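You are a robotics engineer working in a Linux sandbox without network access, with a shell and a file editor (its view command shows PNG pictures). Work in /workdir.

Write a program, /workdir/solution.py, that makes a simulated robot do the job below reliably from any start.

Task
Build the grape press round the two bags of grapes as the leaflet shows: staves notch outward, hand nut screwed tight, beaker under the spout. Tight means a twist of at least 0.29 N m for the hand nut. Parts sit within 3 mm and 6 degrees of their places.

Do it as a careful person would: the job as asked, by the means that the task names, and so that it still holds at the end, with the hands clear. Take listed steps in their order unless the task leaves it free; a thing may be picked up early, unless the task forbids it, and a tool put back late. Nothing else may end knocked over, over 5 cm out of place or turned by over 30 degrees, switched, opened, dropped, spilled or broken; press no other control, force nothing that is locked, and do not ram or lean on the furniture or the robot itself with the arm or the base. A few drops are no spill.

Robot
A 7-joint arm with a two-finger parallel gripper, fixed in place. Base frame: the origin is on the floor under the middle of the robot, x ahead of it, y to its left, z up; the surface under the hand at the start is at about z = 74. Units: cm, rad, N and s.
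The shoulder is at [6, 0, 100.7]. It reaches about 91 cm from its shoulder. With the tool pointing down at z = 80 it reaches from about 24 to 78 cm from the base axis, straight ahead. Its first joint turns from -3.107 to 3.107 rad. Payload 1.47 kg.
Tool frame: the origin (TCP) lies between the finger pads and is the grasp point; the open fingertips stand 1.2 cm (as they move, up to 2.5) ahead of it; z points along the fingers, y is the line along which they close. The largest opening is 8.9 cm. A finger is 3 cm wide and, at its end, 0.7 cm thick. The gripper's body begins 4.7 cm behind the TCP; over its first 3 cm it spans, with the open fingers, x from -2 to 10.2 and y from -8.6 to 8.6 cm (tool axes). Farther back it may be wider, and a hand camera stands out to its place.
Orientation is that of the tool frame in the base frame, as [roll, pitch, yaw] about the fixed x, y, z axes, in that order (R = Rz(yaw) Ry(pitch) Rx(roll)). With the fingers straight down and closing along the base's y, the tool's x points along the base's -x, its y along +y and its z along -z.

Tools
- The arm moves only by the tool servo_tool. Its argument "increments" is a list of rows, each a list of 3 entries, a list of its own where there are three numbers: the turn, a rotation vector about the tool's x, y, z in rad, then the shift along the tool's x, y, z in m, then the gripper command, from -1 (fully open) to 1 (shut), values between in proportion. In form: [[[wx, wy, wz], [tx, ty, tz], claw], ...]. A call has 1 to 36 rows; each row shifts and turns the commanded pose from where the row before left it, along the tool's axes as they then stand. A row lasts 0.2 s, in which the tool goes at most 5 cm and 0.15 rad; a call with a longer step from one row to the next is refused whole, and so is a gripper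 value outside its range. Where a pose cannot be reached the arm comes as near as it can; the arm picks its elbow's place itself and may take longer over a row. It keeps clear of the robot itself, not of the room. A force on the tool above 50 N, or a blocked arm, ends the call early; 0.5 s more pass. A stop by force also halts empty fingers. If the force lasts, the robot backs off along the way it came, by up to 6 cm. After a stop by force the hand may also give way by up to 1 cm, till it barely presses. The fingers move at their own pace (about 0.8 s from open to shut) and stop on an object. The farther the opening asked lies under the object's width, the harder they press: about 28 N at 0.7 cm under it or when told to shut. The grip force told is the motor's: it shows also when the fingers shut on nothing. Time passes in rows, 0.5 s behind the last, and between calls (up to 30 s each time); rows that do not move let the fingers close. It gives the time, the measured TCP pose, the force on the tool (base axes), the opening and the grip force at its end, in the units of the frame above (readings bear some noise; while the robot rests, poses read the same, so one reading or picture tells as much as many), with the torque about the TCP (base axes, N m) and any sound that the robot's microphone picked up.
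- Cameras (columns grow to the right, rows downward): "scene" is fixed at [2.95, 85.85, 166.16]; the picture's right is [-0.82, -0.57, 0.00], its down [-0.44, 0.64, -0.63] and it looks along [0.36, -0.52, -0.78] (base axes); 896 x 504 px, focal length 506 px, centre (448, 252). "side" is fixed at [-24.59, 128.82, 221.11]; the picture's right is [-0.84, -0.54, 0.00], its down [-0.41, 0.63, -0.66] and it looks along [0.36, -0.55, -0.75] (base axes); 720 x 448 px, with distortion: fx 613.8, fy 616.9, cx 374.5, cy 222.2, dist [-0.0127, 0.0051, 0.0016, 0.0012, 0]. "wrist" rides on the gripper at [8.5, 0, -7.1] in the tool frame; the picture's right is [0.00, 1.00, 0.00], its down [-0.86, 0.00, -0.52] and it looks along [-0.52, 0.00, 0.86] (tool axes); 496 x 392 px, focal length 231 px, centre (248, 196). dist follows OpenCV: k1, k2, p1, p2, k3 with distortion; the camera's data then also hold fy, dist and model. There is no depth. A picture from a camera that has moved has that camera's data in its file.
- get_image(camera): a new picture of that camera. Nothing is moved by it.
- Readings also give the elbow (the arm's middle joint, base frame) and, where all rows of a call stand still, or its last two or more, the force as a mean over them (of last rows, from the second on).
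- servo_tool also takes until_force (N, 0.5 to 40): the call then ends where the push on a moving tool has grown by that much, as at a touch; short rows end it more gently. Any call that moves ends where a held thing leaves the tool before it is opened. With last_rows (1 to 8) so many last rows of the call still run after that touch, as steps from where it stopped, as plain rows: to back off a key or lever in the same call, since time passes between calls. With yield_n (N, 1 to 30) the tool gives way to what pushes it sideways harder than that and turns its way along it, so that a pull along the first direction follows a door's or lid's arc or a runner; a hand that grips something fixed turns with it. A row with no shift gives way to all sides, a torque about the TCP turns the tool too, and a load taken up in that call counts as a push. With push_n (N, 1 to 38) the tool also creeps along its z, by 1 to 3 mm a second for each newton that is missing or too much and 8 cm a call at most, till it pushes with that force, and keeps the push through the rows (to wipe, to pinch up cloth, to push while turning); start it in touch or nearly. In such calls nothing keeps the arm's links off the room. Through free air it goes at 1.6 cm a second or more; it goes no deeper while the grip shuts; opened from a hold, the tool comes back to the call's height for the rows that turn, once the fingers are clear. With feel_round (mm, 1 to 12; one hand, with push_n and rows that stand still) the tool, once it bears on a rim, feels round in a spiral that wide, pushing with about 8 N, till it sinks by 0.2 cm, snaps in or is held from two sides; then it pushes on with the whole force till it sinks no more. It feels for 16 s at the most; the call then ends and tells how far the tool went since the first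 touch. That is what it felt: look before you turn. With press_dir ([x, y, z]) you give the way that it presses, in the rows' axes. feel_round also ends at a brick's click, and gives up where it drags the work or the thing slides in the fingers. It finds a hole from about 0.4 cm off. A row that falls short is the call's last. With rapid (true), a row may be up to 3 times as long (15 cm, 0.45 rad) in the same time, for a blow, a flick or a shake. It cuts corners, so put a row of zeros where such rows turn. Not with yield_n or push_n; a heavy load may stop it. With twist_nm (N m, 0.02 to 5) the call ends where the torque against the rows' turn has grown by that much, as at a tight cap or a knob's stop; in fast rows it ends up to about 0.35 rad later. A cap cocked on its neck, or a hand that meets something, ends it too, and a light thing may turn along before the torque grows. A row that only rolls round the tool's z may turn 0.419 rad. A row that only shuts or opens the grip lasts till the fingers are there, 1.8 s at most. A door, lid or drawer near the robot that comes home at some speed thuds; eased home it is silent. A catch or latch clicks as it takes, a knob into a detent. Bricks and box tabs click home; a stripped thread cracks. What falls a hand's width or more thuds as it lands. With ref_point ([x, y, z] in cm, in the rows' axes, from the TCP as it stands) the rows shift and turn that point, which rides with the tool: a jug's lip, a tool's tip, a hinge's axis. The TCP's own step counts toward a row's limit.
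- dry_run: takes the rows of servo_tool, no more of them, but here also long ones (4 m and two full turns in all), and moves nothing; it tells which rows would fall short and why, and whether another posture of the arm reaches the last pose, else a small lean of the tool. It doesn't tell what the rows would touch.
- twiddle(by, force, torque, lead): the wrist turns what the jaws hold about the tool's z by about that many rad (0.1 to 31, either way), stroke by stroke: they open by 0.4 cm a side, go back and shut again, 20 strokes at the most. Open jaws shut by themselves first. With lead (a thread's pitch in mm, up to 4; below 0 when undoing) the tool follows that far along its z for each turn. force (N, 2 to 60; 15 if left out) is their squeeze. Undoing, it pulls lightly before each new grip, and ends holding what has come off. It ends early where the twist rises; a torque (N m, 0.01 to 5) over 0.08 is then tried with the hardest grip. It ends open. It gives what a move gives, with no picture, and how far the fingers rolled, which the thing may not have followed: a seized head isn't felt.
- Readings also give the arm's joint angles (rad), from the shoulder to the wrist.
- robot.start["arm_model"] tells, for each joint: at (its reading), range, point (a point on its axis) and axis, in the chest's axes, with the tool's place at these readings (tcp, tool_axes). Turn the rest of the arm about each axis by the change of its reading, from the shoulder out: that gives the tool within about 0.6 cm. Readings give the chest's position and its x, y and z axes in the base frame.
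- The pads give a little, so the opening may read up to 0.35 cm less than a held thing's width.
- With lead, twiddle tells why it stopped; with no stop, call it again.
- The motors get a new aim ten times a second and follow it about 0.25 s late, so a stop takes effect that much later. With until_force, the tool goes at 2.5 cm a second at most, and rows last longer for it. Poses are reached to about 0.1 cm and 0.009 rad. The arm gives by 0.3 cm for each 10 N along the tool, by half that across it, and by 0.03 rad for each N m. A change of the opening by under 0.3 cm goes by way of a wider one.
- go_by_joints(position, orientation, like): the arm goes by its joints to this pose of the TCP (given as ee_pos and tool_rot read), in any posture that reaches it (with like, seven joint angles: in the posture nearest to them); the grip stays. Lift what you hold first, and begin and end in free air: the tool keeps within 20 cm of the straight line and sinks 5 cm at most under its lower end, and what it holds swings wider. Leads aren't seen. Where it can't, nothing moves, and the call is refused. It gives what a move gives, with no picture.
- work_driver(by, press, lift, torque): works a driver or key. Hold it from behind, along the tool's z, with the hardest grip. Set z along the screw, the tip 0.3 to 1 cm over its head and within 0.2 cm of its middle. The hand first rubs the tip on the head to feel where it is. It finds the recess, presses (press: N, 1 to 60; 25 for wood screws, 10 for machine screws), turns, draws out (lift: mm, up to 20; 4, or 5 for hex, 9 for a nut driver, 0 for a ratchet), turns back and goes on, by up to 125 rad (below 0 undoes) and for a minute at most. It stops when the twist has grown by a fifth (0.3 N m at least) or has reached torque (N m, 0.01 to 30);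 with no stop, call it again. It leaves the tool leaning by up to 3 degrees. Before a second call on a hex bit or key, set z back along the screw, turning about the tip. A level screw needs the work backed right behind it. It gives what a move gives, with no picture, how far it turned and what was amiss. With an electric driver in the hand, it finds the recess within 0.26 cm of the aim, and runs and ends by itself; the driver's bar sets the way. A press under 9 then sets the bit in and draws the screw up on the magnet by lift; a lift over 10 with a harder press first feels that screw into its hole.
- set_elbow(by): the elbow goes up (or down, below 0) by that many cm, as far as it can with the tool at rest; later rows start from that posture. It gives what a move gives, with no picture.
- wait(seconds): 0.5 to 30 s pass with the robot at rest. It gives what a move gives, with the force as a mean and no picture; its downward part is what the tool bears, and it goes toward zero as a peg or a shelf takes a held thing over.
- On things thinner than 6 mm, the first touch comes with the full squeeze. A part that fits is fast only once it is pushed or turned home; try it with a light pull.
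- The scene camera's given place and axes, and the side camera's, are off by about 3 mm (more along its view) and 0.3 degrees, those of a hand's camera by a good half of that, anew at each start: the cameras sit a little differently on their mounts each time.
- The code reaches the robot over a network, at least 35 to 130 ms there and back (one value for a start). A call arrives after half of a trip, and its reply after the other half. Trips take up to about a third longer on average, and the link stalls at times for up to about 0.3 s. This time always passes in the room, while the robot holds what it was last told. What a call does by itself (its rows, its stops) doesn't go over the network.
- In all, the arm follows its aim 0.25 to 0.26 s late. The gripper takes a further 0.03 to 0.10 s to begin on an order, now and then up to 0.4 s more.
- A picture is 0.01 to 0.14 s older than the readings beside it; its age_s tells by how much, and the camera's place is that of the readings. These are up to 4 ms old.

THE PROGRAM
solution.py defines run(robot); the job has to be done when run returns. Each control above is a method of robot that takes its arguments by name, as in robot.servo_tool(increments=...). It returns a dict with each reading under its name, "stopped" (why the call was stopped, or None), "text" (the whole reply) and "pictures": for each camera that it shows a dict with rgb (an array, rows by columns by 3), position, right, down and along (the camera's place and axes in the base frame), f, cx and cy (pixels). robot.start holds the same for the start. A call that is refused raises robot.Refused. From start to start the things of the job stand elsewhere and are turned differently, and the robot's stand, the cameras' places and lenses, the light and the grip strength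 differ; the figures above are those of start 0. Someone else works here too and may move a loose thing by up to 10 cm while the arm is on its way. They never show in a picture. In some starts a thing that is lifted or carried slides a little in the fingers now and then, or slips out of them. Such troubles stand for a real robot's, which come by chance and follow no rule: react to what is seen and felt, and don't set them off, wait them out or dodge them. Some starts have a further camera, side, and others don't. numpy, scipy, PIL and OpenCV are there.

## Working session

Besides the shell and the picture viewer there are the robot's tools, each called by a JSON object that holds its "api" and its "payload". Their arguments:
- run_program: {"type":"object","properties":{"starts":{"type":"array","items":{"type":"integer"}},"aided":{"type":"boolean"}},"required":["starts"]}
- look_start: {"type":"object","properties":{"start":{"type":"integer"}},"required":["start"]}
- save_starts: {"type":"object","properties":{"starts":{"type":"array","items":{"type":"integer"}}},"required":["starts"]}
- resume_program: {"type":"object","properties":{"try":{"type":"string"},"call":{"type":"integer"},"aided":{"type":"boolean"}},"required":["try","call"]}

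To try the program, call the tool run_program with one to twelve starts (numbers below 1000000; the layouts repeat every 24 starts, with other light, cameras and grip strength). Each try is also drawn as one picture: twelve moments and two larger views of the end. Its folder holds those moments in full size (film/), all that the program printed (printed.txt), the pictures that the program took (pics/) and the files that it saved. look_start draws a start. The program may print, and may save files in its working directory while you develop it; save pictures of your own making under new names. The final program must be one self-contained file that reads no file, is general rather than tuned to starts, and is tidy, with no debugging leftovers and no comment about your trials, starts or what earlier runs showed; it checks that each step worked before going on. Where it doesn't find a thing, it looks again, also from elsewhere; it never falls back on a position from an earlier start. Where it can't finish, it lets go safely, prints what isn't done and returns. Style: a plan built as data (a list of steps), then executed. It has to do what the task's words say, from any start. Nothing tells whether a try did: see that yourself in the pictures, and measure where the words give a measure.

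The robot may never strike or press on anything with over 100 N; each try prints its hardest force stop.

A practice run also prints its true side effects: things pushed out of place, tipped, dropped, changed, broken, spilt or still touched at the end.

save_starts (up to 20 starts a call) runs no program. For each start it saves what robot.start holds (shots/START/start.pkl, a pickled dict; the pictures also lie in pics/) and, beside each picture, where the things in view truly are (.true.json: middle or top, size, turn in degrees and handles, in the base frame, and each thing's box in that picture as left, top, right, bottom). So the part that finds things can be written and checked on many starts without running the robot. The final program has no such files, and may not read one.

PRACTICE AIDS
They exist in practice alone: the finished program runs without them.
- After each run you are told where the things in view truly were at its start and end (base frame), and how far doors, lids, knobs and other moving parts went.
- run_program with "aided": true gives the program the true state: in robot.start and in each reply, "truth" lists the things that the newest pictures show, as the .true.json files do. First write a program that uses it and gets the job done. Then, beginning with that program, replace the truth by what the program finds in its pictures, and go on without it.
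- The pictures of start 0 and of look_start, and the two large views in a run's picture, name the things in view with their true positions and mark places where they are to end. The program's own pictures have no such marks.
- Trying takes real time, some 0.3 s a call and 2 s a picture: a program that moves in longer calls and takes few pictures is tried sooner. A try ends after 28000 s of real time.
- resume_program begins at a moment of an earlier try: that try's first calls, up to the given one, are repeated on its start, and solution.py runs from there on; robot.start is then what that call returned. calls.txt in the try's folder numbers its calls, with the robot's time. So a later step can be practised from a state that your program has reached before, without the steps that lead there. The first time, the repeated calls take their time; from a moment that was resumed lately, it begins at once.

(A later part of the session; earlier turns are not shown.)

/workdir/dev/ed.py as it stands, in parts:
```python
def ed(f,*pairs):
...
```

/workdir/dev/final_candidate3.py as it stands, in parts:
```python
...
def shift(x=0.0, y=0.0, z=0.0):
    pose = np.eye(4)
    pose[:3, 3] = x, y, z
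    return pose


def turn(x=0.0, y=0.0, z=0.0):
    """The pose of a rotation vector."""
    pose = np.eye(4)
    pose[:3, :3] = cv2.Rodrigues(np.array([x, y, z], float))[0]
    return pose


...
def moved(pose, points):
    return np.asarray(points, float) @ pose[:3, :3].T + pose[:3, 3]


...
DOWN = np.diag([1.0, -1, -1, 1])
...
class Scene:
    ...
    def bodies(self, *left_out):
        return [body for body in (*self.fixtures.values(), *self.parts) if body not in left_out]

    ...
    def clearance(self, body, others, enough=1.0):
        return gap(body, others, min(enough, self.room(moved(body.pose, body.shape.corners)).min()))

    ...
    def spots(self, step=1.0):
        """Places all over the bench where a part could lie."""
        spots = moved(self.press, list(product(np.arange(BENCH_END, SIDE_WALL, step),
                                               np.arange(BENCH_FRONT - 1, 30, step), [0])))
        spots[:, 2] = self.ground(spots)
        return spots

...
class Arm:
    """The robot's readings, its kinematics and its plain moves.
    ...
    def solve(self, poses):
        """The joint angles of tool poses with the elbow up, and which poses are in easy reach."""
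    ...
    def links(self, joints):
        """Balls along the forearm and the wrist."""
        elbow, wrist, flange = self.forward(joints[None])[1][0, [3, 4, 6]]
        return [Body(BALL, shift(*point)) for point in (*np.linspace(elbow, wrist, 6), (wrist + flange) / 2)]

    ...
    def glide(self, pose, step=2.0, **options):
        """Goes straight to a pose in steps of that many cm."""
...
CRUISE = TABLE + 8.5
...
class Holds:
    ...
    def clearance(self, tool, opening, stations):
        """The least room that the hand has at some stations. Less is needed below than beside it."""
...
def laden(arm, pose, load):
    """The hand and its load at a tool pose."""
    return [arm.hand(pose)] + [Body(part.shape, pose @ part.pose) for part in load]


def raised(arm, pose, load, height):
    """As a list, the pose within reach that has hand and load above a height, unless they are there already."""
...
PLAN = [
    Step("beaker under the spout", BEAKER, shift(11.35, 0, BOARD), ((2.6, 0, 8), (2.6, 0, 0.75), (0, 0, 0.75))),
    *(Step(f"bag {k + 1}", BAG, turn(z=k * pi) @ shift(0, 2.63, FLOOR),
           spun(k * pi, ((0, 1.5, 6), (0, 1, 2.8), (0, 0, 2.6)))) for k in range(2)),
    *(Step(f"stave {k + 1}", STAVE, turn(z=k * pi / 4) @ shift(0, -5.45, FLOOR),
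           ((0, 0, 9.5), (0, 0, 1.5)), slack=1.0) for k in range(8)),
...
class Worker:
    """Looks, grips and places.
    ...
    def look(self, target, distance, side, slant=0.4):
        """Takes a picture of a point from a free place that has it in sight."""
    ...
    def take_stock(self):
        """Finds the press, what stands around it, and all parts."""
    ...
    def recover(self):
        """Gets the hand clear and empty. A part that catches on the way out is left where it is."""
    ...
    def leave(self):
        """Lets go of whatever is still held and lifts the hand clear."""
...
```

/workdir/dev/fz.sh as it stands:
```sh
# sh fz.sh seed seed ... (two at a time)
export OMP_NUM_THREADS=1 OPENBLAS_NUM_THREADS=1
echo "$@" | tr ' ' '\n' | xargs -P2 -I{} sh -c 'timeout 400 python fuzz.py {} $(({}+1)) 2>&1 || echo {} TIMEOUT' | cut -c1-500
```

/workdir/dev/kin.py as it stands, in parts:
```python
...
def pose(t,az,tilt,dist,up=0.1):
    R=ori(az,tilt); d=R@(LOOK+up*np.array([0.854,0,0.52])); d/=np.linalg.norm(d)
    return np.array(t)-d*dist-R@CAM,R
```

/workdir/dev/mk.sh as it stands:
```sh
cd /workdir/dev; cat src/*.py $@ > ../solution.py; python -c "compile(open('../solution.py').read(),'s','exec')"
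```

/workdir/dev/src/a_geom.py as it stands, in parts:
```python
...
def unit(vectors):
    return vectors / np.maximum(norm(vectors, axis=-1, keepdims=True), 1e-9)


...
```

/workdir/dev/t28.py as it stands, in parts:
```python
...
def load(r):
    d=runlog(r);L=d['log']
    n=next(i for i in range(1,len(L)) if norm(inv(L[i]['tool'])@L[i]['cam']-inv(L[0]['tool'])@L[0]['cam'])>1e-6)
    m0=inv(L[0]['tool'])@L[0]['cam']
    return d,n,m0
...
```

```bash
cd /workdir/dev; cp -r src src_old9; cat ed.py; grep -n "def unit" -A4 src/a_geom.py; python - <<'E'
from ed import ed
ed('e_arm',
'''# ---------------------------------------------------------------- the arm

class''','''# ---------------------------------------------------------------- the arm

# Leaning back by more than this, the upper arm could swing the elbow into the robot's own mast.
BACKWARD_LEAN = 0.65


class''',
'''    `aim` is the commanded pose. After a stop it is `adrift`: known only roughly.
''','''    `aim` is the commanded pose. After a stop it is `adrift`: known only roughly.
    `snags` are the joint angles just beyond where the arm was held up.
''',
'''        self.adrift = False
        self.widest''','''        self.adrift, self.snags = False, []
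        self.widest''',
'''        easy[busy] = False
''','''        easy &= joints[:, 1] > -BACKWARD_LEAN
        easy[busy] = False
''',
'''        self.aim, self.adrift = self.pose if stopped else pose, bool(stopped)
''','''        if stopped and ("blocked" in stopped or "its limit" in stopped):
            self.snags.append(self.joints + 0.15 * unit(joints - self.joints))
        self.aim, self.adrift = self.pose if stopped else pose, bool(stopped)
''')
ed('f_plan',
'''                    return False
        return True

    for care''','''                    return False
                if any(norm(joints - snag) < 0.13 for snag in arm.snags):
                    return False
        return True

    for care''',
'''           (-5, 0), (-10, 0))''','''           (-2, 0), (-5, 0), (-10, 0), (-15, 0))''')
E
sh mk.sh; cat fuzz.py; export OMP_NUM_THREADS=1 OPENBLAS_NUM_THREADS=1; ls /tmp/parts*.pkl; (python mock.py 24 33 & python mock.py 25 26; wait) 2>&1 | tail -30
```

```text
def ed(f,*pairs):
    p='/workdir/dev/src/'+f+'.py' if '.' not in f else '/workdir/dev/'+f;s=open(p).read()
    for a,b in zip(pairs[::2],pairs[1::2]):
        if isinstance(a,tuple):
            i=s.index(a[0]);j=s.index(a[1],i+1) if a[1] else len(s);s=s[:i]+b+s[j:]
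        else:
            assert s.count(a)==1,(s.count(a),a);s=s.replace(a,b)
    open(p,'w').write(s)
58:def unit(vectors):
59-    return vectors / np.maximum(norm(vectors, axis=-1, keepdims=True), 1e-9)
60-
61-
62-def wrap(angle):
from mock import *
import os
np.set_printoptions(precision=1,suppress=True,linewidth=200)
def place(m,p,c,sd,R,rests):
    for _ in range(300):
        xy=c[:2]+R.normal(0,sd,2);q=Part(p.kind,shift(*xy,TABLE)@turn(z=R.uniform(0,7))@rests[R.integers(len(rests))])
        g=m.sc.ground(moved(q.pose,q.shape.corners));l=moved(inv(m.sc.press),q.middle)
        if np.mean(g==g.max())<.7 or l[1]<-22 or not -48<l[0]<62: continue
        q.pose=shift(z=g.max()-TABLE)@q.pose
        if m.sc.clearance(q.shifted((0,0,.2)),m.sc.bodies(p))>0.05 and buried(q.kind,q.pose[None],m.sc.bodies(p))[0]==0:
            NOTE.append(f'{p.kind.name}@{l}up{(inv(m.sc.press)@q.pose)[2,:3]}');return q.pose
    return place(m,p,c,sd*1.5,R,rests)
for seed in range(int(sys.argv[1]),int(sys.argv[2]),int(sys.argv[3]) if len(sys.argv)>3 else 1):
    n=24+seed%24;R=np.random.default_rng(seed);NOTE=[];t=time.time();np.random.seed(seed)
    def dropper(m):
        p=m.held;u=R.choice([0,R.uniform(0,1)]);r=p.kind.rests
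        if p.kind is STAVE: r=r[1:3]
        if p.kind in (BLOCK,DISC): r=r[:-1]
        return place(m,p,p.middle*(1-u)+m.sc.press[:3,3]*u,4,R,r)
    names=[k for k in KINDS if k!='plate']
    m,w=quick(n,{k:dropper for k in R.choice(names,4,replace=False)})
    for p in R.choice([p for p in m.sc.parts if p.kind is not STAVE],2,replace=False):
        i=m.sc.parts.index(p);p.pose=place(m,p,p.middle,5,R,p.kind.rests[:1]);w.scene.parts[i].pose=p.pose
    NOTE.append('|')
    import io,contextlib,collections
    dr=Worker.drag;w.drag=lambda p:(NOTE.append('DRAG '+p.kind.name),dr(w,p))
    o=io.StringIO()
    if os.environ.get('V'):
        B=inv(m.sc.press)
        def tr(name,f):
            g=getattr(w,name)
            def h(*a,**k): print(round(time.time()-t),name,f(*a),file=sys.stderr);return g(*a,**k)
            setattr(w,name,h)
        import lib
        def rt(arm,scene,goal,load,route=route):
            r=route(arm,scene,goal,load)
            if not r and os.environ['V']=='2':
                np.set_printoptions(precision=2)
                nm={id(b):n for b,n in zip(scene.fixtures.values(),'PRTL')}
                for h in (0,2,4,8,12,18):
                    T=shift(z=h)@arm.pose;bs=laden(arm,T,load)+arm.links(arm.solve(T)[0][0])
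                    print('NOROUTE',h,[(i,nm.get(id(x)) or x.kind.name,round(float(gap(b,[x],2)),2)) for i,b in enumerate(bs) for x in scene.bodies() if gap(b,[x],2)<2],[round(float(scene.clearance(b,[],2)),1) for b in bs],file=sys.stderr)
                os._exit(0)
            return r
        lib.route=rt
        tr('attempt',lambda s:(s.title,(B@w.arm.pose)[:3,3],o.getvalue().splitlines()[-1:]));tr('put',lambda p,s,*a:(p.kind.name,w.width,moved(B,s.middle),-s.pose[2,:3]));tr('drag',lambda p:moved(B,p.middle));tr('bring',lambda s,v:(moved(B,s.part.middle),-s.part.pose[2,:3]))
    with contextlib.redirect_stdout(o):
        try: w.build();w.leave()
        except Exception: print(traceback.format_exc())
    un=[s.title for s in w.plan if not w.done(s)]
    print(seed,n,'FAIL '+un[0] if un else 'ok',m.n,'cpu',round(time.time()-t),'MB',__import__('resource').getrusage(0).ru_maxrss//1024,*[f'{a}x{b}' if b>1 else a for a,b in collections.Counter(NOTE).items() if un or 'DRAG' in a],dict(collections.Counter(l for l in o.getvalue().splitlines() if 'slipped' not in l)) or '',flush=True)
/tmp/parts24.pkl
/tmp/parts25.pkl
/tmp/parts26.pkl
/tmp/parts27.pkl
/tmp/parts28.pkl
/tmp/parts29.pkl
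/tmp/parts30.pkl
/tmp/parts31.pkl
/tmp/parts32.pkl
/tmp/parts33.pkl
/tmp/parts34.pkl
/tmp/parts35.pkl
/tmp/parts36.pkl
/tmp/parts37.pkl
/tmp/parts38.pkl
/tmp/parts39.pkl
/tmp/parts40.pkl
/tmp/parts41.pkl
/tmp/parts42.pkl
/tmp/parts43.pkl
/tmp/parts44.pkl
/tmp/parts45.pkl
/tmp/parts46.pkl
/tmp/parts47.pkl
start 24
The press is built and the hand nut is tight.
24 calls 436 cpu 45
start 25
The press is built and the hand nut is tight.
25 calls 441 cpu 50
start 33
The press is built and the hand nut is tight.
33 calls 462 cpu 50
start 26
The press is built and the hand nut is tight.
26 calls 469 cpu 47
```

```bash
cd /workdir/dev; python - <<'E'
from ed import ed
ed('fuzz.py','''    for _ in range(300):
        xy=''','''    if os.environ.get('NEAR') and sd<=5:
        sp=m.sc.spots();sp=sp[moved(inv(m.sc.press),sp)[:,1]>-20];c=sp[norm((sp-m.arm.shoulder)[:,:2],axis=1).argmin()]
    for _ in range(300):
        xy=''')
E
grep -n "BENCH_FRONT *[=,]" src/*.py | head -2; NEAR=1 sh fz.sh 240 241 249 252 253 256 264 265 273 280
```

```text
src/b_models.py:116:BENCH_FRONT, BENCH_END, SIDE_WALL, BACK_WALL = -23.0, -50.0, 67.0, 54.0
241 25 ok 518 cpu 58 MB 208 
240 24 ok 512 cpu 65 MB 206 
249 33 ok 571 cpu 66 MB 220 {'block 2: the fingers missed the block': 2}
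253 37 ok 498 cpu 50 MB 207 
252 36 ok 521 cpu 156 MB 206 {'half plate 2: there is no free way': 1}
256 40 ok 517 cpu 59 MB 223 {'block 1: the fingers missed the block': 2}
264 24 ok 556 cpu 74 MB 208 
273 33 ok 521 cpu 99 MB 248 
280 40 ok 526 cpu 81 MB 224 
265 25 ok 560 cpu 315 MB 209 {'half plate 1: there is no free way': 2}
```

```bash
cd /workdir/dev; export OMP_NUM_THREADS=1 OPENBLAS_NUM_THREADS=1; (NEAR=1 V=2 python fuzz.py 265 266 2>&1 | tail -12 > /tmp/a.txt &  NEAR=1 V=2 python fuzz.py 252 253 2>&1 | tail -12 >/tmp/b.txt; wait); cut -c1-300 /tmp/a.txt /tmp/b.txt
```

```text
46 attempt ('hoop', array([ 7.7,  0. , 25.1]), ['stave 1: the part slipped out of the fingers'])
46 attempt ('half plate 1', array([ 1.2, -1.3, 29.3]), ['stave 1: the part slipped out of the fingers'])
46 bring (array([ 20.7, -12.2,   2.4]), array([-0., -0., -1.]))
48 attempt ('half plate 1', array([ 22.1, -12.7,  12. ]), ['half plate 1: the part slipped out of the fingers'])
49 bring (array([ 34.1, -20.9,   1.3]), array([-0. ,  0.6,  0.8]))
56 put ('half plate', np.float64(1.2), array([38. ,  4. ,  4.5]), array([ 0.5,  0. , -0.9]))
NOROUTE 0 [] [2.0, 2.0, 2.0, 2.0, 2.0, 2.0, 2.0, 2.0, 2.0]
NOROUTE 2 [] [2.0, 2.0, 2.0, 2.0, 2.0, 2.0, 2.0, 2.0, 2.0]
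NOROUTE 4 [] [2.0, 2.0, 2.0, 2.0, 2.0, 2.0, 2.0, 2.0, 2.0]
NOROUTE 8 [] [2.0, 2.0, 2.0, 2.0, 2.0, 2.0, 2.0, 2.0, 2.0]
NOROUTE 12 [] [2.0, 2.0, 2.0, 2.0, 2.0, 2.0, 2.0, 2.0, 2.0]
NOROUTE 18 [] [2.0, 2.0, 2.0, 2.0, 2.0, 2.0, 2.0, 2.0, 2.0]
35 put ('half plate', np.float64(6.16), array([ 0. ,  2.8, 14.3]), array([ 0.,  0., -1.]))
36 attempt ('half plate 1', array([-0. ,  2.7, 22.5]), ['hoop: the part slipped out of the fingers'])
36 attempt ('half plate 2', array([ 1.9, -0.1, 25.7]), ['hoop: the part slipped out of the fingers'])
36 bring (array([ 27.2, -22. ,   1.3]), array([-0. ,  0.6,  0.8]))
41 put ('half plate', np.float64(1.2), array([34. ,  4. ,  3.3]), array([ 0.2,  0.5, -0.9]))
42 attempt ('half plate 2', array([41.5,  6.5,  7.1]), ['hoop: the part slipped out of the fingers'])
NOROUTE 0 [] [-1.0, 2.0, 2.0, 2.0, 2.0, 2.0, 1.1, 2.0]
NOROUTE 2 [] [-1.0, 2.0, 2.0, 2.0, 2.0, 2.0, 1.1, 2.0]
NOROUTE 4 [] [-1.0, 2.0, 2.0, 2.0, 2.0, 2.0, 1.0, 2.0]
NOROUTE 8 [] [-1.0, 2.0, 2.0, 2.0, 2.0, 2.0, 0.8, 2.0]
NOROUTE 12 [] [-1.0, 2.0, 2.0, 2.0, 2.0, 2.0, 0.5, 2.0]
NOROUTE 18 [] [-1.0, 2.0, 2.0, 2.0, 2.0, 2.0, -0.3, 2.0]
```

```bash
cd /workdir/dev; export OMP_NUM_THREADS=1 OPENBLAS_NUM_THREADS=1; python - <<'E'
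from ed import ed
ed('fuzz.py','''                os._exit(0)''','''                print('J',arm.joints,arm.pose[:3,3],'goal',goal[:3,3],arm.solve(goal),[round(float(scene.clearance(b,scene.bodies(),2)),1) for b in laden(arm,goal,load)+arm.links(arm.solve(goal)[0][0])],file=sys.stderr)
                for h in (0,4,8,12,19,30): print(h,[arm.solve(p)[0] for p in raised(arm,arm.pose,load,CRUISE+h)],[arm.solve(p)[0] for p in raised(arm,goal,load,CRUISE+h)],file=sys.stderr)
                os._exit(0)''')
E
NEAR=1 V=2 python fuzz.py 265 266 2>&1 | tail -8
```

```text
NOROUTE 18 [] [2.0, 2.0, 2.0, 2.0, 2.0, 2.0, 2.0, 2.0, 2.0]
J [-1.86  0.01  0.    2.74  0.99  1.45  2.55] [ 19.78 -22.86  86.59] goal [ 33.36 -42.86  83.71] (array([[-1.27,  1.15,  0.  ,  0.84,  0.56,  2.1 , -0.76]]), array([ True])) [1.5, 2.0, 2.0, 2.0, 2.0, 2.0, 2.0, 2.0, 2.0]
0 [] [array([[-1.27,  1.12,  0.  ,  0.84,  0.57,  2.13, -0.74]])]
4 [array([[-1.88, -0.14,  0.  ,  2.75,  0.96,  1.53,  2.67]])] [array([[-1.27,  1.07,  0.  ,  0.81,  0.59,  2.2 , -0.7 ]])]
8 [array([[-1.9 , -0.28,  0.  ,  2.74,  0.95,  1.63,  2.78]])] [array([[-1.28,  1.05,  0.  ,  0.75,  0.63,  2.27, -0.64]])]
12 [array([[-1.92, -0.39,  0.  ,  2.71,  0.95,  1.72,  2.88]])] [array([[-1.28,  0.92,  0.  ,  0.84,  0.62,  2.24, -0.69]])]
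19 [array([[-1.97, -0.53,  0.  ,  2.64,  0.99,  1.88,  2.95]])] [array([[-1.29,  0.85,  0.  ,  0.75,  0.67,  2.3 , -0.65]])]
30 [array([[-1.99, -0.6 ,  0.  ,  2.39,  1.05,  2.07, -2.98]])] [array([[-1.33,  0.48,  0.  ,  0.98,  0.68,  2.27, -0.74]])]
```

```bash
cd /workdir/dev; sh mk.sh; cd ..; md5sum solution.py; awk 'length>120' solution.py | wc -l; cat dev/ends.py; ls dev/ends0*; head -c 1500 dev/ends035.txt
```

```text
29828df2131961dba8d20fcc05e0a443  solution.py
0
import sys, numpy as np
R=dict(K=11.37,G=2.65,P=2.75,B=1.82,S=5.45,H=0)
for line in open(sys.argv[1]):
    s,rest=line.split(' ',1)
    it=[(p.split()[0],np.array(p.split()[1:],float)) for p in rest.split(';')]
    c=np.mean([v[:2] for k,v in it if k=='S'],axis=0)
    worst={}
    for k,v in it:
        d=v[:2]-c
        a=np.round(np.degrees(np.arctan2(d[1],d[0]))/45)*45
        off=np.linalg.norm(d-R[k]*np.array([np.cos(np.radians(a)),np.sin(np.radians(a))]))*10
        if k=='S': ang=abs((v[3]-(a+90)+180)%360-180)
        elif k in 'GP': ang=abs((v[3]-(a-90)+180)%360-180)
        else: ang=abs((v[3]+22.5)%45-22.5)
        w=worst.get(k,(0,0)); worst[k]=(max(w[0],off),max(w[1],ang))
    print(s,' '.join(f'{k} {o:.1f}mm/{a:.0f}deg' for k,(o,a) in worst.items()))
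dev/ends034.txt
dev/ends035.txt
136 K 46.4 26.4 77.5 0; G 49.2 37.9 84.1 -87; P 43.8 37.9 88.3 90; B 46.5 39.7 90.7 180; G 43.8 38.0 84.1 89; P 49.2 37.9 88.3 -90; B 46.5 36.1 90.7 180; S 42.6 41.7 85.8 -135; S 50.3 41.7 85.8 136; S 50.3 34.0 85.8 45; S 42.6 34.0 85.8 -45; S 46.5 43.3 85.8 -180; S 51.9 37.8 85.8 90; S 46.5 32.4 85.8 0; S 41.0 37.8 85.8 -90; H 46.5 37.8 89.2 -90
137 K 56.5 6.5 77.5 0; G 59.2 17.9 84.1 -88; P 53.8 17.8 88.3 90; B 56.5 19.6 90.7 180; G 53.8 17.9 84.1 88; P 59.4 17.8 88.3 -90; B 56.6 16.0 90.7 180; S 52.6 21.7 85.8 -135; S 60.3 21.7 85.8 135; S 60.4 14.0 85.8 45; S 52.6 14.0 85.8 -45; S 56.5 23.3 85.8 -180; S 62.0 17.8 85.8 90; S 56.5 12.4 85.8 0; S 51.1 17.8 85.8 -90; H 56.5 17.9 89.2 -90
138 K 56.4 6.4 77.5 0; G 59.2 17.8 84.1 -91; P 59.3 17.8 88.3 -90; B 56.6 19.6 90.7 0; G 53.8 17.9 84.1 91; P 53.6 17.9 88.3 90; B 56.6 16.1 90.7 0; S 52.6 21.7 85.8 -135; S 60.3 21.7 85.8 135; S 60.4 14.0 85.8 45; S 52.7 14.0 85.8 -45; S 56.5 23.3 85.8 -180; S 61.9 17.8 85.8 90; S 56.5 12.4 85.8 0; S 51.0 17.8 85.8 -90; H 56.5 17.9 89.2 -90
139 K 56.4 16.4 77.5 0; G 59.2 27.9 84.1 -92; P 59.3 27.8 88.3 -90; B 56.5 26.1 90.7 180; G 53.8 27.9 84.1 90; P 53.7 27.9 88.3 90; B 56.6 29.7 90.7 0; S 52.7 31.7 85.8 -135; S 60.4 31.7 85.8 135; S 60.4 24.0 85.8 45; S 52.6 24.0 85.8 -45; S 56.5 33.3 85.8 180; S 61.9 27.8 85.8 90; S 56.5 22.4 85.8 0; S 51.0 27.8 85.8 -90; H 56.5 27.8 89.2 90
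140 K 51.6 -28.4 77.5 0; G 57.7 -18.3 84.1 45; P 61.6 -22.3 88.3 -135; B 61.1 -18.8 90.7 135; G 61.6 -22.1 84.1 -1
```

{"api": "run_program", "payload": {"starts": [184]}}

```text
start 184: the program ran to its end; ended at 1158 s after 620 calls; force stops 0; side effects: none; picture: runs/038_start184/film.png
truly, at the start (base frame, cm): juice beaker middle [62.7, -3.8, 76.3], turned -78.0 degrees; bag of grapes middle [51.8, 12.8, 78.0], turned -29.0 degrees; half round plate middle [30.1, -13.4, 75.3], turned 162.0 degrees; press block middle [34.5, 6.9, 76.2], turned 35.0 degrees; bag of grapes middle [37.3, -6.0, 78.0], turned -176.0 degrees; half round plate middle [47.6, -5.4, 76.4], turned 85.0 degrees; press block middle [31.8, 31.0, 75.1], turned 74.0 degrees; basket stave middle [30.7, 71.8, 79.7], turned -87.0 degrees; basket stave middle [31.1, 65.6, 79.7], turned -87.0 degrees; basket stave middle [31.4, 59.4, 79.7], turned -87.0 degrees; basket stave middle [31.8, 53.2, 79.7], turned -87.0 degrees; basket stave middle [36.9, 72.1, 79.7], turned -87.0 degrees; basket stave middle [37.3, 65.9, 79.7], turned -87.0 degrees; basket stave middle [37.6, 59.7, 79.7], turned -87.0 degrees; basket stave middle [38.0, 53.6, 79.7], turned -87.0 degrees; basket hoop middle [46.4, 66.2, 75.9], turned -92.0 degrees
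truly, at the end (base frame, cm): juice beaker middle [46.6, 26.5, 77.5], turned -147.0 degrees; bag of grapes middle [49.3, 37.8, 84.1], turned -87.0 degrees; half round plate middle [43.8, 37.8, 88.3], turned 90.0 degrees; press block middle [46.6, 39.7, 90.7], turned 180.0 degrees; bag of grapes middle [43.8, 37.8, 84.1], turned 89.0 degrees; half round plate middle [49.2, 37.9, 88.3], turned -90.0 degrees; press block middle [46.5, 36.0, 90.7], turned 180.0 degrees; basket stave middle [42.7, 41.7, 85.8], turned -135.0 degrees; basket stave middle [50.3, 41.7, 85.8], turned 135.0 degrees; basket stave middle [50.4, 34.0, 85.8], turned 45.0 degrees; basket stave middle [42.6, 33.9, 85.8], turned -45.0 degrees; basket stave middle [46.5, 43.3, 85.8], turned 180.0 degrees; basket stave middle [51.9, 37.8, 85.8], turned 90.0 degrees; basket stave middle [46.5, 32.3, 85.8], turned 0.0 degrees; basket stave middle [41.1, 37.8, 85.8], turned -90.0 degrees; basket hoop middle [46.5, 37.8, 89.2], turned -90.0 degrees
The press is built and the hand nut is tight.
```

```bash
cd /workdir/dev; cat mk.sh; cat > looktest.py <<'E'


# ======== development harness
def run(robot):
    np.set_printoptions(precision=2, suppress=True, linewidth=200)
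    w=Worker(robot,[copy(s) for s in PLAN]); w.take_stock()
    w.snap=lambda:None
    arm=w.arm; J=arm.jump; n=[0,0]; least=[9]
    def jump(pose):
        j0=arm.joints; like=arm.solve(pose)[0][0]; r=J(pose); n[0]+=1; least[0]=min(least[0],arm.joints[1])
        if r or np.abs(like-arm.joints).max()>0.08: print('from',j0,'like',like,'got',arm.joints,pose[:3,3],r)
        return r
    arm.jump=jump
    C=arm.call
    def call(tool,**k):
        try: return C(tool,**k)
        except Trouble as t: print('REF',t,np.array(k.get('like'))); raise
    arm.call=call
    R=np.random.default_rng(1); sp=w.scene.spots(); d=norm((sp-arm.shoulder)[:,:2],axis=1); p=np.exp(-d/6); p=p/p.sum()*.75+.25/len(p)
    for i in range(160):
        t=sp[R.choice(len(sp),p=p)]+[0,0,3]
        try: w.look(t,R.choice([21,29]),R.uniform(0,7),R.choice([.4,.62,.85,1.0]))
        except Trouble as e:
            print('T',t,e)
            try: w.recover()
            except Trouble as e: print(e)
    print(n,least)
    w.leave()
    raise SystemError('test only')
E
sh mk.sh looktest.py
```

```text
cd /workdir/dev; cat src/*.py $@ > ../solution.py; python -c "compile(open('../solution.py').read(),'s','exec')"
```

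{"api": "run_program", "payload": {"starts": [184,0,13,9], "aided": true}}

```text
start 184: the program crashed; ended at 630 s after 221 calls; force stops 0; side effects: none; picture: runs/039_start184/film.png
truly, at the start (base frame, cm): juice beaker middle [62.7, -3.8, 76.3], turned -78.0 degrees; bag of grapes middle [51.8, 12.8, 78.0], turned -29.0 degrees; half round plate middle [30.1, -13.4, 75.3], turned 162.0 degrees; press block middle [34.5, 6.9, 76.2], turned 35.0 degrees; bag of grapes middle [37.3, -6.0, 78.0], turned -176.0 degrees; half round plate middle [47.6, -5.4, 76.4], turned 85.0 degrees; press block middle [31.8, 31.0, 75.1], turned 74.0 degrees; basket stave middle [30.7, 71.8, 79.7], turned -87.0 degrees; basket stave middle [31.1, 65.6, 79.7], turned -87.0 degrees; basket stave middle [31.4, 59.4, 79.7], turned -87.0 degrees; basket stave middle [31.8, 53.2, 79.7], turned -87.0 degrees; basket stave middle [36.9, 72.1, 79.7], turned -87.0 degrees; basket stave middle [37.3, 65.9, 79.7], turned -87.0 degrees; basket stave middle [37.6, 59.7, 79.7], turned -87.0 degrees; basket stave middle [38.0, 53.6, 79.7], turned -87.0 degrees; basket hoop middle [46.4, 66.2, 75.9], turned -92.0 degrees
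truly, at the end (base frame, cm): juice beaker middle [62.7, -3.8, 76.3], turned -78.0 degrees; bag of grapes middle [51.8, 12.8, 78.0], turned -29.0 degrees; half round plate middle [30.1, -13.4, 75.3], turned 162.0 degrees; press block middle [34.5, 6.9, 76.2], turned 35.0 degrees; bag of grapes middle [37.3, -6.0, 78.0], turned -176.0 degrees; half round plate middle [47.6, -5.4, 76.4], turned 85.0 degrees; press block middle [31.8, 31.0, 75.1], turned 74.0 degrees; basket stave middle [30.7, 71.8, 79.7], turned -87.0 degrees; basket stave middle [31.1, 65.6, 79.7], turned -87.0 degrees; basket stave middle [31.4, 59.4, 79.7], turned -87.0 degrees; basket stave middle [31.8, 53.2, 79.7], turned -87.0 degrees; basket stave middle [36.9, 72.1, 79.7], turned -87.0 degrees; basket stave middle [37.3, 65.9, 79.7], turned -87.0 degrees; basket stave middle [37.6, 59.7, 79.7], turned -87.0 degrees; basket stave middle [38.0, 53.6, 79.7], turned -87.0 degrees; basket hoop middle [46.4, 66.2, 75.9], turned -92.0 degrees
2.26 -0.37  0.94 -1.1 ] [18.38 41.64 88.22] None
from [-0.42 -0.09 -0.02  2.36 -0.01  1.12  0.39] like [ 0.67  0.04  0.    2.04 -0.19  1.4  -0.76] got [ 0.59  0.04  0.08  2.04 -0.2   1.4  -0.75] [39.4  20.77 94.28] None
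from [-0.53 -0.49 -0.    2.8  -0.53  0.81  2.4 ] like [1.04 0.05 0.   2.02 0.43 0.92 1.52] got [0.81 0.06 0.23 2.02 0.42 0.91 1.54] [27.06 48.28 97.81] None
from [ 0.11  0.07  0.04  2.11 -0.04  0.46 -1.52] like [ 1.03  0.08  0.    1.94 -0.32  1.19 -0.08] got [ 0.87  0.08  0.17  1.95 -0.33  1.19 -0.07] [36.14 37.78 97.23] None
from [ 0.17 -0.41  0.    2.68 -0.21  1.21  0.44] like [ 0.51  0.07  0.    2.01 -0.2   1.4  -0.39] got [ 0.39  0.07  0.12  2.   -0.21  1.4  -0.39] [43.35 15.58 94.22] None
REF the robot refused: it found no way there; nothing moved [ 2.23 -0.46  0.    2.75 -0.25  1.63  0.14]
from [ 1.28  0.92  0.01  0.95 -0.02  1.02  0.83] like [ 2.23 -0.46  0.    2.75 -0.25  1.63  0.14] got [ 2.02 -0.25  0.07  2.48 -0.21  1.53  0.23] [ 4.06 12.79 90.26] None
from [-0.31 -0.6   0.02  2.77  0.33  1.11  2.59] like [ 0.62 -0.03  0.    2.41 -0.58  0.66 -0.52] got [ 0.46 -0.03  0.16  2.41 -0.57  0.66 -0.53] [45.39 21.82 87.98] None
from [-0.53 -0.29 -0.01  2.37  0.15  1.43  1.46] like [0.37 0.07 0.   2.29 0.   0.52 2.74] got [ 0.21  0.07  0.16  2.29 -0.02  0.53  2.75] [52.97 18.06 88.45] None
REF the robot refused: it found no way there; nothing moved [ 2.23 -0.45  0.    2.75 -0.17  1.63 -0.16]
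from [ 0.49 -0.44  0.04  2.46 -0.29  1.23  0.81] like [ 2.23 -0.45  0.    2.75 -0.17  1.63 -0.16] got [ 2.68 -0.55 -0.62  2.71 -0.35  1.68  0.19] [ 2.85 10.94 89.77] None
from [ 0.92  0.29  0.05  1.66 -0.01  1.45  0.01] like [ 0.38 -0.05  0.    2.09 -0.19  1.45 -0.38] got [ 0.57 -0.05 -0.18  2.09 -0.2   1.45 -0.37] [41.76  9.56 96.37] None
from [ 0.57 -0.05 -0.18  2.09 -0.2   1.45 -0.37] like [ 0.38 -0.03  0.    2.13 -0.19  1.39 -0.37] got [ 0.57 -0.04 -0.18  2.13 -0.2   1.4  -0.36] [41.76  9.56 94.22] None
from [ 0.67 -0.07  0.02  2.33 -0.23  1.21 -1.18] like [-0.42  0.05  0.    2.01  0.31  1.19 -0.03] got [-0.33  0.05 -0.09  2.01  0.32  1.19 -0.04] [ 50.49 -12.99  95.98] None
[185, 0] [np.float64(-0.648)]
Traceback (most recent call last):
  File "solution.py", line 2151, in run
    raise SystemError('test only')
SystemError: test only

start 0: the program crashed; ended at 575 s after 203 calls; force stops 0; side effects: none; picture: runs/039_start0/film.png
truly, at the start (base frame, cm): juice beaker middle [40.4, 12.5, 77.4], turned -86.0 degrees; bag of grapes middle [59.0, 12.5, 78.0], turned -157.0 degrees; half round plate middle [24.6, -11.5, 75.3], turned 124.0 degrees; press block middle [55.1, -12.4, 76.2], turned -10.0 degrees; bag of grapes middle [62.3, -3.2, 76.9], turned -124.0 degrees; half round plate middle [40.4, -6.7, 76.4], turned -56.0 degrees; press block middle [31.9, 23.4, 75.1], turned -165.0 degrees; basket stave middle [32.3, 70.5, 79.7], turned -94.0 degrees; basket stave middle [31.9, 64.3, 79.7], turned -94.0 degrees; basket stave middle [31.5, 58.1, 79.7], turned -94.0 degrees; basket stave middle [31.0, 51.9, 79.7], turned -94.0 degrees; basket stave middle [38.5, 70.1, 79.7], turned -94.0 degrees; basket stave middle [38.1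, 63.9, 79.7], turned -94.0 degrees; basket stave middle [37.6, 57.7, 79.7], turned -94.0 degrees; basket stave middle [37.2, 51.5, 79.7], turned -94.0 degrees; basket hoop middle [53.2, 69.5, 75.9], turned 56.0 degrees
truly, at the end (base frame, cm): juice beaker middle [40.4, 12.5, 77.4], turned -86.0 degrees; bag of grapes middle [59.0, 12.5, 78.0], turned -157.0 degrees; half round plate middle [24.6, -11.5, 75.3], turned 124.0 degrees; press block middle [55.1, -12.4, 76.2], turned -10.0 degrees; bag of grapes middle [62.3, -3.2, 76.9], turned -124.0 degrees; half round plate middle [40.4, -6.7, 76.4], turned -56.0 degrees; press block middle [31.9, 23.4, 75.1], turned -165.0 degrees; basket stave middle [32.3, 70.5, 79.7], turned -94.0 degrees; basket stave middle [31.9, 64.3, 79.7], turned -94.0 degrees; basket stave middle [31.5, 58.1, 79.7], turned -94.0 degrees; basket stave middle [31.0, 51.9, 79.7], turned -94.0 degrees; basket stave middle [38.5, 70.1, 79.7], turned -94.0 degrees; basket stave middle [38.1, 63.9, 79.7], turned -94.0 degrees; basket stave middle [37.6, 57.7, 79.7], turned -94.0 degrees; basket stave middle [37.2, 51.5, 79.7], turned -94.0 degrees; basket hoop middle [53.2, 69.5, 75.9], turned 56.0 degrees
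from [ 0.02 -0.47  0.    2.54 -0.13  1.44 -1.4 ] like [-0.47  0.1   0.    2.26 -0.    0.53 -2.35] got [-0.39  0.11 -0.09  2.25  0.02  0.54 -2.36] [ 51.74 -23.3   88.37] None
from [-0.62 -0.45 -0.02  2.38 -0.3   1.32  0.02] like [ 1.33 -0.03  0.    2.06 -0.02  0.86 -2.29] got [ 1.24 -0.02  0.09  2.05 -0.01  0.87 -2.29] [18.58 50.48 99.84] None
from [ 1.24 -0.02  0.09  2.05 -0.01  0.87 -2.29] like [ 1.33  0.02  0.    2.15 -0.02  0.72 -2.28] got [ 1.23  0.03  0.1   2.15 -0.02  0.72 -2.28] [18.58 50.48 94.74] None
from [ 0.7  -0.33  0.01  2.61 -0.    0.86 -1.94] like [-0.04 -0.09  0.    2.14  0.01  1.34 -0.36] got [ 0.07 -0.09 -0.11  2.13  0.01  1.34 -0.35] [43.93 -1.22 95.63] None
from [-0.2  -0.58 -0.01  2.63 -0.28  1.26 -1.71] like [ 0.98  0.03  0.    2.26 -0.25  1.18  0.36] got [ 0.81  0.03  0.18  2.25 -0.26  1.18  0.36] [30.66 27.7  87.8 ] None
[179, 0] [np.float64(-0.648)]
Traceback (most recent call last):
  File "solution.py", line 2151, in run
    raise SystemError('test only')
SystemError: test only

start 13: the program crashed; ended at 633 s after 245 calls; force stops 0; side effects: none; picture: runs/039_start13/film.png
truly, at the start (base frame, cm): juice beaker middle [37.4, -24.2, 76.9], turned 94.0 degrees; bag of grapes middle [59.4, -6.9, 78.0], turned 94.0 degrees; half round plate middle [32.5, 5.2, 75.9], turned -111.0 degrees; press block middle [43.9, 0.5, 76.2], turned 65.0 degrees; bag of grapes middle [37.5, -12.9, 78.0], turned 56.0 degrees; half round plate middle [69.6, -6.1, 75.3], turned -22.0 degrees; press block middle [63.0, 7.7, 75.7], turned 86.0 degrees; basket stave middle [39.5, 63.8, 79.7], turned -103.0 degrees; basket stave middle [38.1, 57.7, 79.7], turned -103.0 degrees; basket stave middle [36.8, 51.7, 79.7], turned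 -103.0 degrees; basket stave middle [35.4, 45.6, 79.7], turned -103.0 degrees; basket stave middle [45.6, 62.4, 79.7], turned -103.0 degrees; basket stave middle [44.2, 56.3, 79.7], turned -103.0 degrees; basket stave middle [42.8, 50.3, 79.7], turned -103.0 degrees; basket stave middle [41.4, 44.2, 79.7], turned -103.0 degrees; basket hoop middle [55.4, 47.5, 75.9], turned -121.0 degrees
truly, at the end (base frame, cm): juice beaker middle [37.4, -24.2, 76.9], turned 94.0 degrees; bag of grapes middle [59.4, -6.9, 78.0], turned 94.0 degrees; half round plate middle [32.5, 5.2, 75.9], turned -111.0 degrees; press block middle [43.9, 0.5, 76.2], turned 65.0 degrees; bag of grapes middle [37.5, -12.9, 78.0], turned 56.0 degrees; half round plate middle [69.6, -6.1, 75.3], turned -22.0 degrees; press block middle [63.0, 7.7, 75.7], turned 86.0 degrees; basket stave middle [39.5, 63.8, 79.7], turned -103.0 degrees; basket stave middle [38.1, 57.7, 79.7], turned -103.0 degrees; basket stave middle [36.8, 51.7, 79.7], turned -103.0 degrees; basket stave middle [35.4, 45.6, 79.7], turned -103.0 degrees; basket stave middle [45.6, 62.4, 79.7], turned -103.0 degrees; basket stave middle [44.2, 56.3, 79.7], turned -103.0 degrees; basket stave middle [42.8, 50.3, 79.7], turned -103.0 degrees; basket stave middle [41.4, 44.2, 79.7], turned -103.0 degrees; basket hoop middle [55.4, 47.5, 75.9], turned -121.0 degrees
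 -0.14  0.    2.27 -0.66  0.67  1.06] got [-0.46 -0.14 -0.09  2.27 -0.68  0.68  1.08] [ 46.04 -31.52  99.76] None
from [ 0.12 -0.54 -0.01  2.6  -0.27  1.25 -0.9 ] like [-0.63  0.08  0.    2.29 -0.    0.53 -2.35] got [-0.49  0.08 -0.14  2.28  0.02  0.53 -2.36] [ 46.8  -29.82  88.56] None
from [-0.87 -0.2  -0.07  2.48 -0.01  0.85  1.18] like [-0.32 -0.1   0.    2.4  -0.24  1.18 -0.39] got [-0.44 -0.1   0.12  2.4  -0.23  1.18 -0.4 ] [ 35.35 -14.59  87.92] None
from [-1.29 -0.56  0.01  2.7   0.46  0.94  2.5 ] like [ 0.96  0.08  0.    2.02 -0.24  1.36 -2.04] got [ 0.87  0.08  0.09  2.02 -0.24  1.36 -2.04] [33.7  30.35 93.62] None
from [ 0.87  0.08  0.09  2.02 -0.24  1.36 -2.04] like [ 0.96  0.15  0.    2.1  -0.25  1.22 -2.01] got [ 0.86  0.15  0.09  2.1  -0.26  1.22 -2.  ] [33.7  30.35 88.18] None
from [ 0.86  0.15  0.09  2.1  -0.26  1.22 -2.  ] like [ 0.97  0.03  0.    1.88 -0.23  1.55 -2.08] got [ 0.85  0.02  0.12  1.89 -0.23  1.55 -2.08] [ 33.71  30.31 100.63] None
from [ 0.19 -0.08 -0.05  2.2  -0.22  1.36  0.38] like [-0.14  0.06  0.    2.02 -0.21  1.4  -0.02] got [ 0.05  0.06 -0.19  2.02 -0.2   1.4  -0.04] [ 44.9  -10.17  94.52] None
REF the robot refused: it found no way there; nothing moved [ 2.04 -0.65  0.    2.87 -0.35  1.66  0.02]
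from [ 1.15  0.83  0.03  1.04 -0.02  1.27  0.79] like [ 2.04 -0.65  0.    2.87 -0.35  1.66  0.02] got [ 2.65 -0.77 -0.59  2.85 -0.53  1.83  0.34] [ 9.91 11.34 90.46] None
from [ 0.02  0.36 -0.01  1.89  0.    0.64  1.95] like [-0.75 -0.04  0.    2.34 -0.36  0.94  0.46] got [-0.55 -0.04 -0.2   2.34 -0.38  0.94  0.47] [ 31.79 -31.58  88.49] None
from [-0.15 -0.49 -0.04  2.7  -0.01  1.18 -2.73] like [-0.85 -0.06  0.    2.44  0.59  0.65  0.91] got [-0.77 -0.06 -0.08  2.44  0.58  0.65  0.92] [ 38.7  -29.77  88.01] None
from [ 0.09 -0.17  0.    2.31  0.18  1.37  0.7 ] like [ 0.37 -0.02  0.    2.28 -0.    1.13  1.17] got [ 0.2  -0.02  0.18  2.27  0.    1.14  1.17] [40.75 13.62 88.6 ] None
from [ 0.35  0.82 -0.01  1.09 -0.3   1.29 -1.32] like [-0.65 -0.1   0.    2.23  0.2   1.36 -0.02] got [-0.54 -0.11 -0.11  2.23  0.19  1.35 -0.01] [ 36.19 -17.3   93.46] None
[208, 0] [np.float64(-0.768)]
Traceback (most recent call last):
  File "solution.py", line 2151, in run
    raise SystemError('test only')
SystemError: test only

start 9: the program crashed; ended at 650 s after 225 calls; force stops 0; side effects: none; picture: runs/039_start9/film.png
truly, at the start (base frame, cm): juice beaker middle [33.9, -36.1, 77.4], turned 0.0 degrees; bag of grapes middle [45.1, -27.9, 76.7], turned -39.0 degrees; half round plate middle [25.3, -20.9, 76.4], turned -128.0 degrees; press block middle [26.0, -10.6, 75.1], turned -161.0 degrees; bag of grapes middle [40.3, -49.4, 76.9], turned 136.0 degrees; half round plate middle [22.2, -40.6, 76.4], turned 0.0 degrees; press block middle [44.7, -39.8, 76.0], turned 141.0 degrees; basket stave middle [70.1, 24.1, 79.7], turned -141.0 degrees; basket stave middle [65.3, 20.2, 79.7], turned -141.0 degrees; basket stave middle [60.5, 16.3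, 79.7], turned -141.0 degrees; basket stave middle [55.7, 12.4, 79.7], turned -141.0 degrees; basket stave middle [74.0, 19.3, 79.7], turned -141.0 degrees; basket stave middle [69.2, 15.4, 79.7], turned -141.0 degrees; basket stave middle [64.4, 11.5, 79.7], turned -141.0 degrees; basket stave middle [59.6, 7.6, 79.7], turned -141.0 degrees; basket hoop middle [71.1, -2.2, 75.9], turned 37.0 degrees
truly, at the end (base frame, cm): juice beaker middle [33.9, -36.1, 77.4], turned 0.0 degrees; bag of grapes middle [45.1, -27.9, 76.7], turned -39.0 degrees; half round plate middle [25.3, -20.9, 76.4], turned -128.0 degrees; press block middle [26.0, -10.6, 75.1], turned -161.0 degrees; bag of grapes middle [40.3, -49.4, 76.9], turned 136.0 degrees; half round plate middle [22.2, -40.6, 76.4], turned 0.0 degrees; press block middle [44.7, -39.8, 76.0], turned 141.0 degrees; basket stave middle [70.1, 24.1, 79.7], turned -141.0 degrees; basket stave middle [65.3, 20.2, 79.7], turned -141.0 degrees; basket stave middle [60.5, 16.3, 79.7], turned -141.0 degrees; basket stave middle [55.7, 12.4, 79.7], turned -141.0 degrees; basket stave middle [74.0, 19.3, 79.7], turned -141.0 degrees; basket stave middle [69.2, 15.4, 79.7], turned -141.0 degrees; basket stave middle [64.4, 11.5, 79.7], turned -141.0 degrees; basket stave middle [59.6, 7.6, 79.7], turned -141.0 degrees; basket hoop middle [71.1, -2.2, 75.9], turned 37.0 degrees
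from [-0.17 -0.16 -0.06  2.36 -0.27  1.25 -0.87] like [-1.43  0.02  0.    2.36  0.    0.52  0.77] got [-1.02  0.02 -0.41  2.36  0.02  0.52  0.76] [ 12.78 -48.14  88.64] None
from [-0.81  0.09 -0.01  2.38 -1.07  0.38 -2.08] like [-0.46 -0.11  0.    2.24  0.2   1.35 -0.02] got [-0.58 -0.11  0.12  2.24  0.21  1.35 -0.03] [ 38.65 -11.15  93.31] None
from [ 0.13 -0.43 -0.    2.52 -0.14  1.43 -1.4 ] like [-1.51  0.1   0.    2.35 -1.05  0.38  2.6 ] got [-1.34  0.1  -0.17  2.35 -1.03  0.37  2.59] [  7.3  -51.38  87.12] None
from [-1.34  0.1  -0.17  2.35 -1.03  0.37  2.59] like [-1.47 -0.05  0.    2.33 -0.77  0.52  2.32] got [-1.32 -0.06 -0.15  2.33 -0.78  0.52  2.33] [  7.34 -51.4   94.37] None
from [-0.81 -0.26 -0.03  2.35  0.17  1.4   1.88] like [-1.39  0.04  0.    2.07 -0.31  1.15 -0.32] got [-1.15  0.04 -0.25  2.07 -0.3   1.15 -0.33] [  8.05 -45.34  94.4 ] None
from [-1.   -0.43 -0.01  2.51  0.13  1.42  1.41] like [-1.56 -0.01  0.    2.28  0.24  1.21  0.42] got [-1.46 -0.01 -0.09  2.27  0.24  1.21  0.42] [ 11.44 -35.67  88.89] None
from [-0.21 -0.47  0.01  2.42  0.02  1.43  1.65] like [-0.67  0.01  0.    2.25 -0.24  1.22 -0.81] got [-0.57  0.   -0.1   2.25 -0.24  1.21 -0.81] [ 31.36 -26.58  88.9 ] None
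REF the robot refused: it found no way there; nothing moved [-1.31 -0.64  0.    2.85  0.32  1.07  2.59]
from [-0.21  0.83 -0.04  0.86  0.32  1.52  2.5 ] like [-1.31 -0.64  0.    2.85  0.32  1.07  2.59] got [-0.94 -0.69 -0.38  2.86  0.06  1.02  2.8 ] [ 17.51 -21.17  88.36] None
from [-1.67 -0.31 -0.05  2.61  0.21  1.19 -0.41] like [-0.58 -0.08  0.    2.47  0.94  0.5   2.9 ] got [-0.67 -0.08  0.09  2.47  0.94  0.5   2.9 ] [ 47.59 -22.26  90.  ] None
[194, 0] [np.float64(-0.686)]
Traceback (most recent call last):
  File "solution.py", line 2151, in run
    raise SystemError('test only')
SystemError: test only
```

```bash
cd /workdir/dev; cat > masttest.py <<'E'


# ======== development harness
def run(robot):
    np.set_printoptions(precision=2, suppress=True, linewidth=200)
    arm=Arm(robot)
    for b in (-0.2,-0.4,-0.55,-0.7,-0.85,-1.0,-1.15,-1.3,-1.5,-1.7):
        P=lambda r:shift(6,0,0)@turn(z=b)@shift(r,0,104)@turn(z=pi)@DOWN
        if abs(arm.solve(P(36))[0][0,6])>1.6: P=lambda r:shift(6,0,0)@turn(z=b)@shift(r,0,104)@DOWN
        arm.jump(P(38)); out=[]
        for r in (36,34,33,32,31,30,29,28,27,26,24):
            s=arm.glide(P(r),0.5,until_force=5); out.append('%.2f/%.2f'%tuple(arm.joints[1:3]))
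            if s or abs(arm.joints[2])>0.3: out.append(str(s));break
        print(b,*out)
        arm.glide(P(38))
    raise SystemError('test only')
E
sh mk.sh masttest.py; export OMP_NUM_THREADS=1; python - <<'E'
import json,glob,numpy as np
for s in range(24):
    th=[t for f in glob.glob(f'/workdir/shots/{s}/pics/*.true.json') for t in json.load(open(f))['things']]
    L=sorted({(round(float(np.arctan2(t['centre'][1],t['centre'][0]-6)),2),round(float(np.hypot(t['centre'][0]-6,t['centre'][1])),0)) for t in th if 'centre' in t})
    print(s,L[0],L[-1],end=' | ')
E
```

```text
0 (-0.55, 22.0) (1.21, 75.0) | 1 (-1.4, 40.0) (0.4, 72.0) | 2 (-0.07, 48.0) (1.7, 63.0) | 3 (-0.55, 41.0) (1.05, 69.0) | 4 (-1.29, 48.0) (0.1, 71.0) | 5 (-0.31, 50.0) (1.14, 74.0) | 6 (-1.56, 50.0) (0.24, 60.0) | 7 (-1.47, 51.0) (0.15, 66.0) | 8 (-0.64, 39.0) (1.11, 72.0) | 9 (-1.19, 44.0) (0.36, 68.0) | 10 (-1.36, 60.0) (0.12, 69.0) | 11 (0.13, 57.0) (1.69, 59.0) | 12 (-0.79, 40.0) (1.14, 69.0) | 13 (-0.66, 40.0) (1.09, 72.0) | 14 (-0.34, 50.0) (1.13, 75.0) | 15 (-1.45, 58.0) (0.11, 63.0) | 16 (-0.5, 28.0) (1.24, 76.0) | 17 (-0.57, 44.0) (0.97, 71.0) | 18 (-0.52, 63.0) (0.96, 68.0) | 19 (-0.48, 46.0) (1.08, 74.0) | 20 (-1.41, 42.0) (0.23, 69.0) | 21 (-0.6, 50.0) (0.88, 72.0) | 22 (-1.44, 54.0) (0.27, 62.0) | 23 (-1.49, 50.0) (0.2, 72.0) | 
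```

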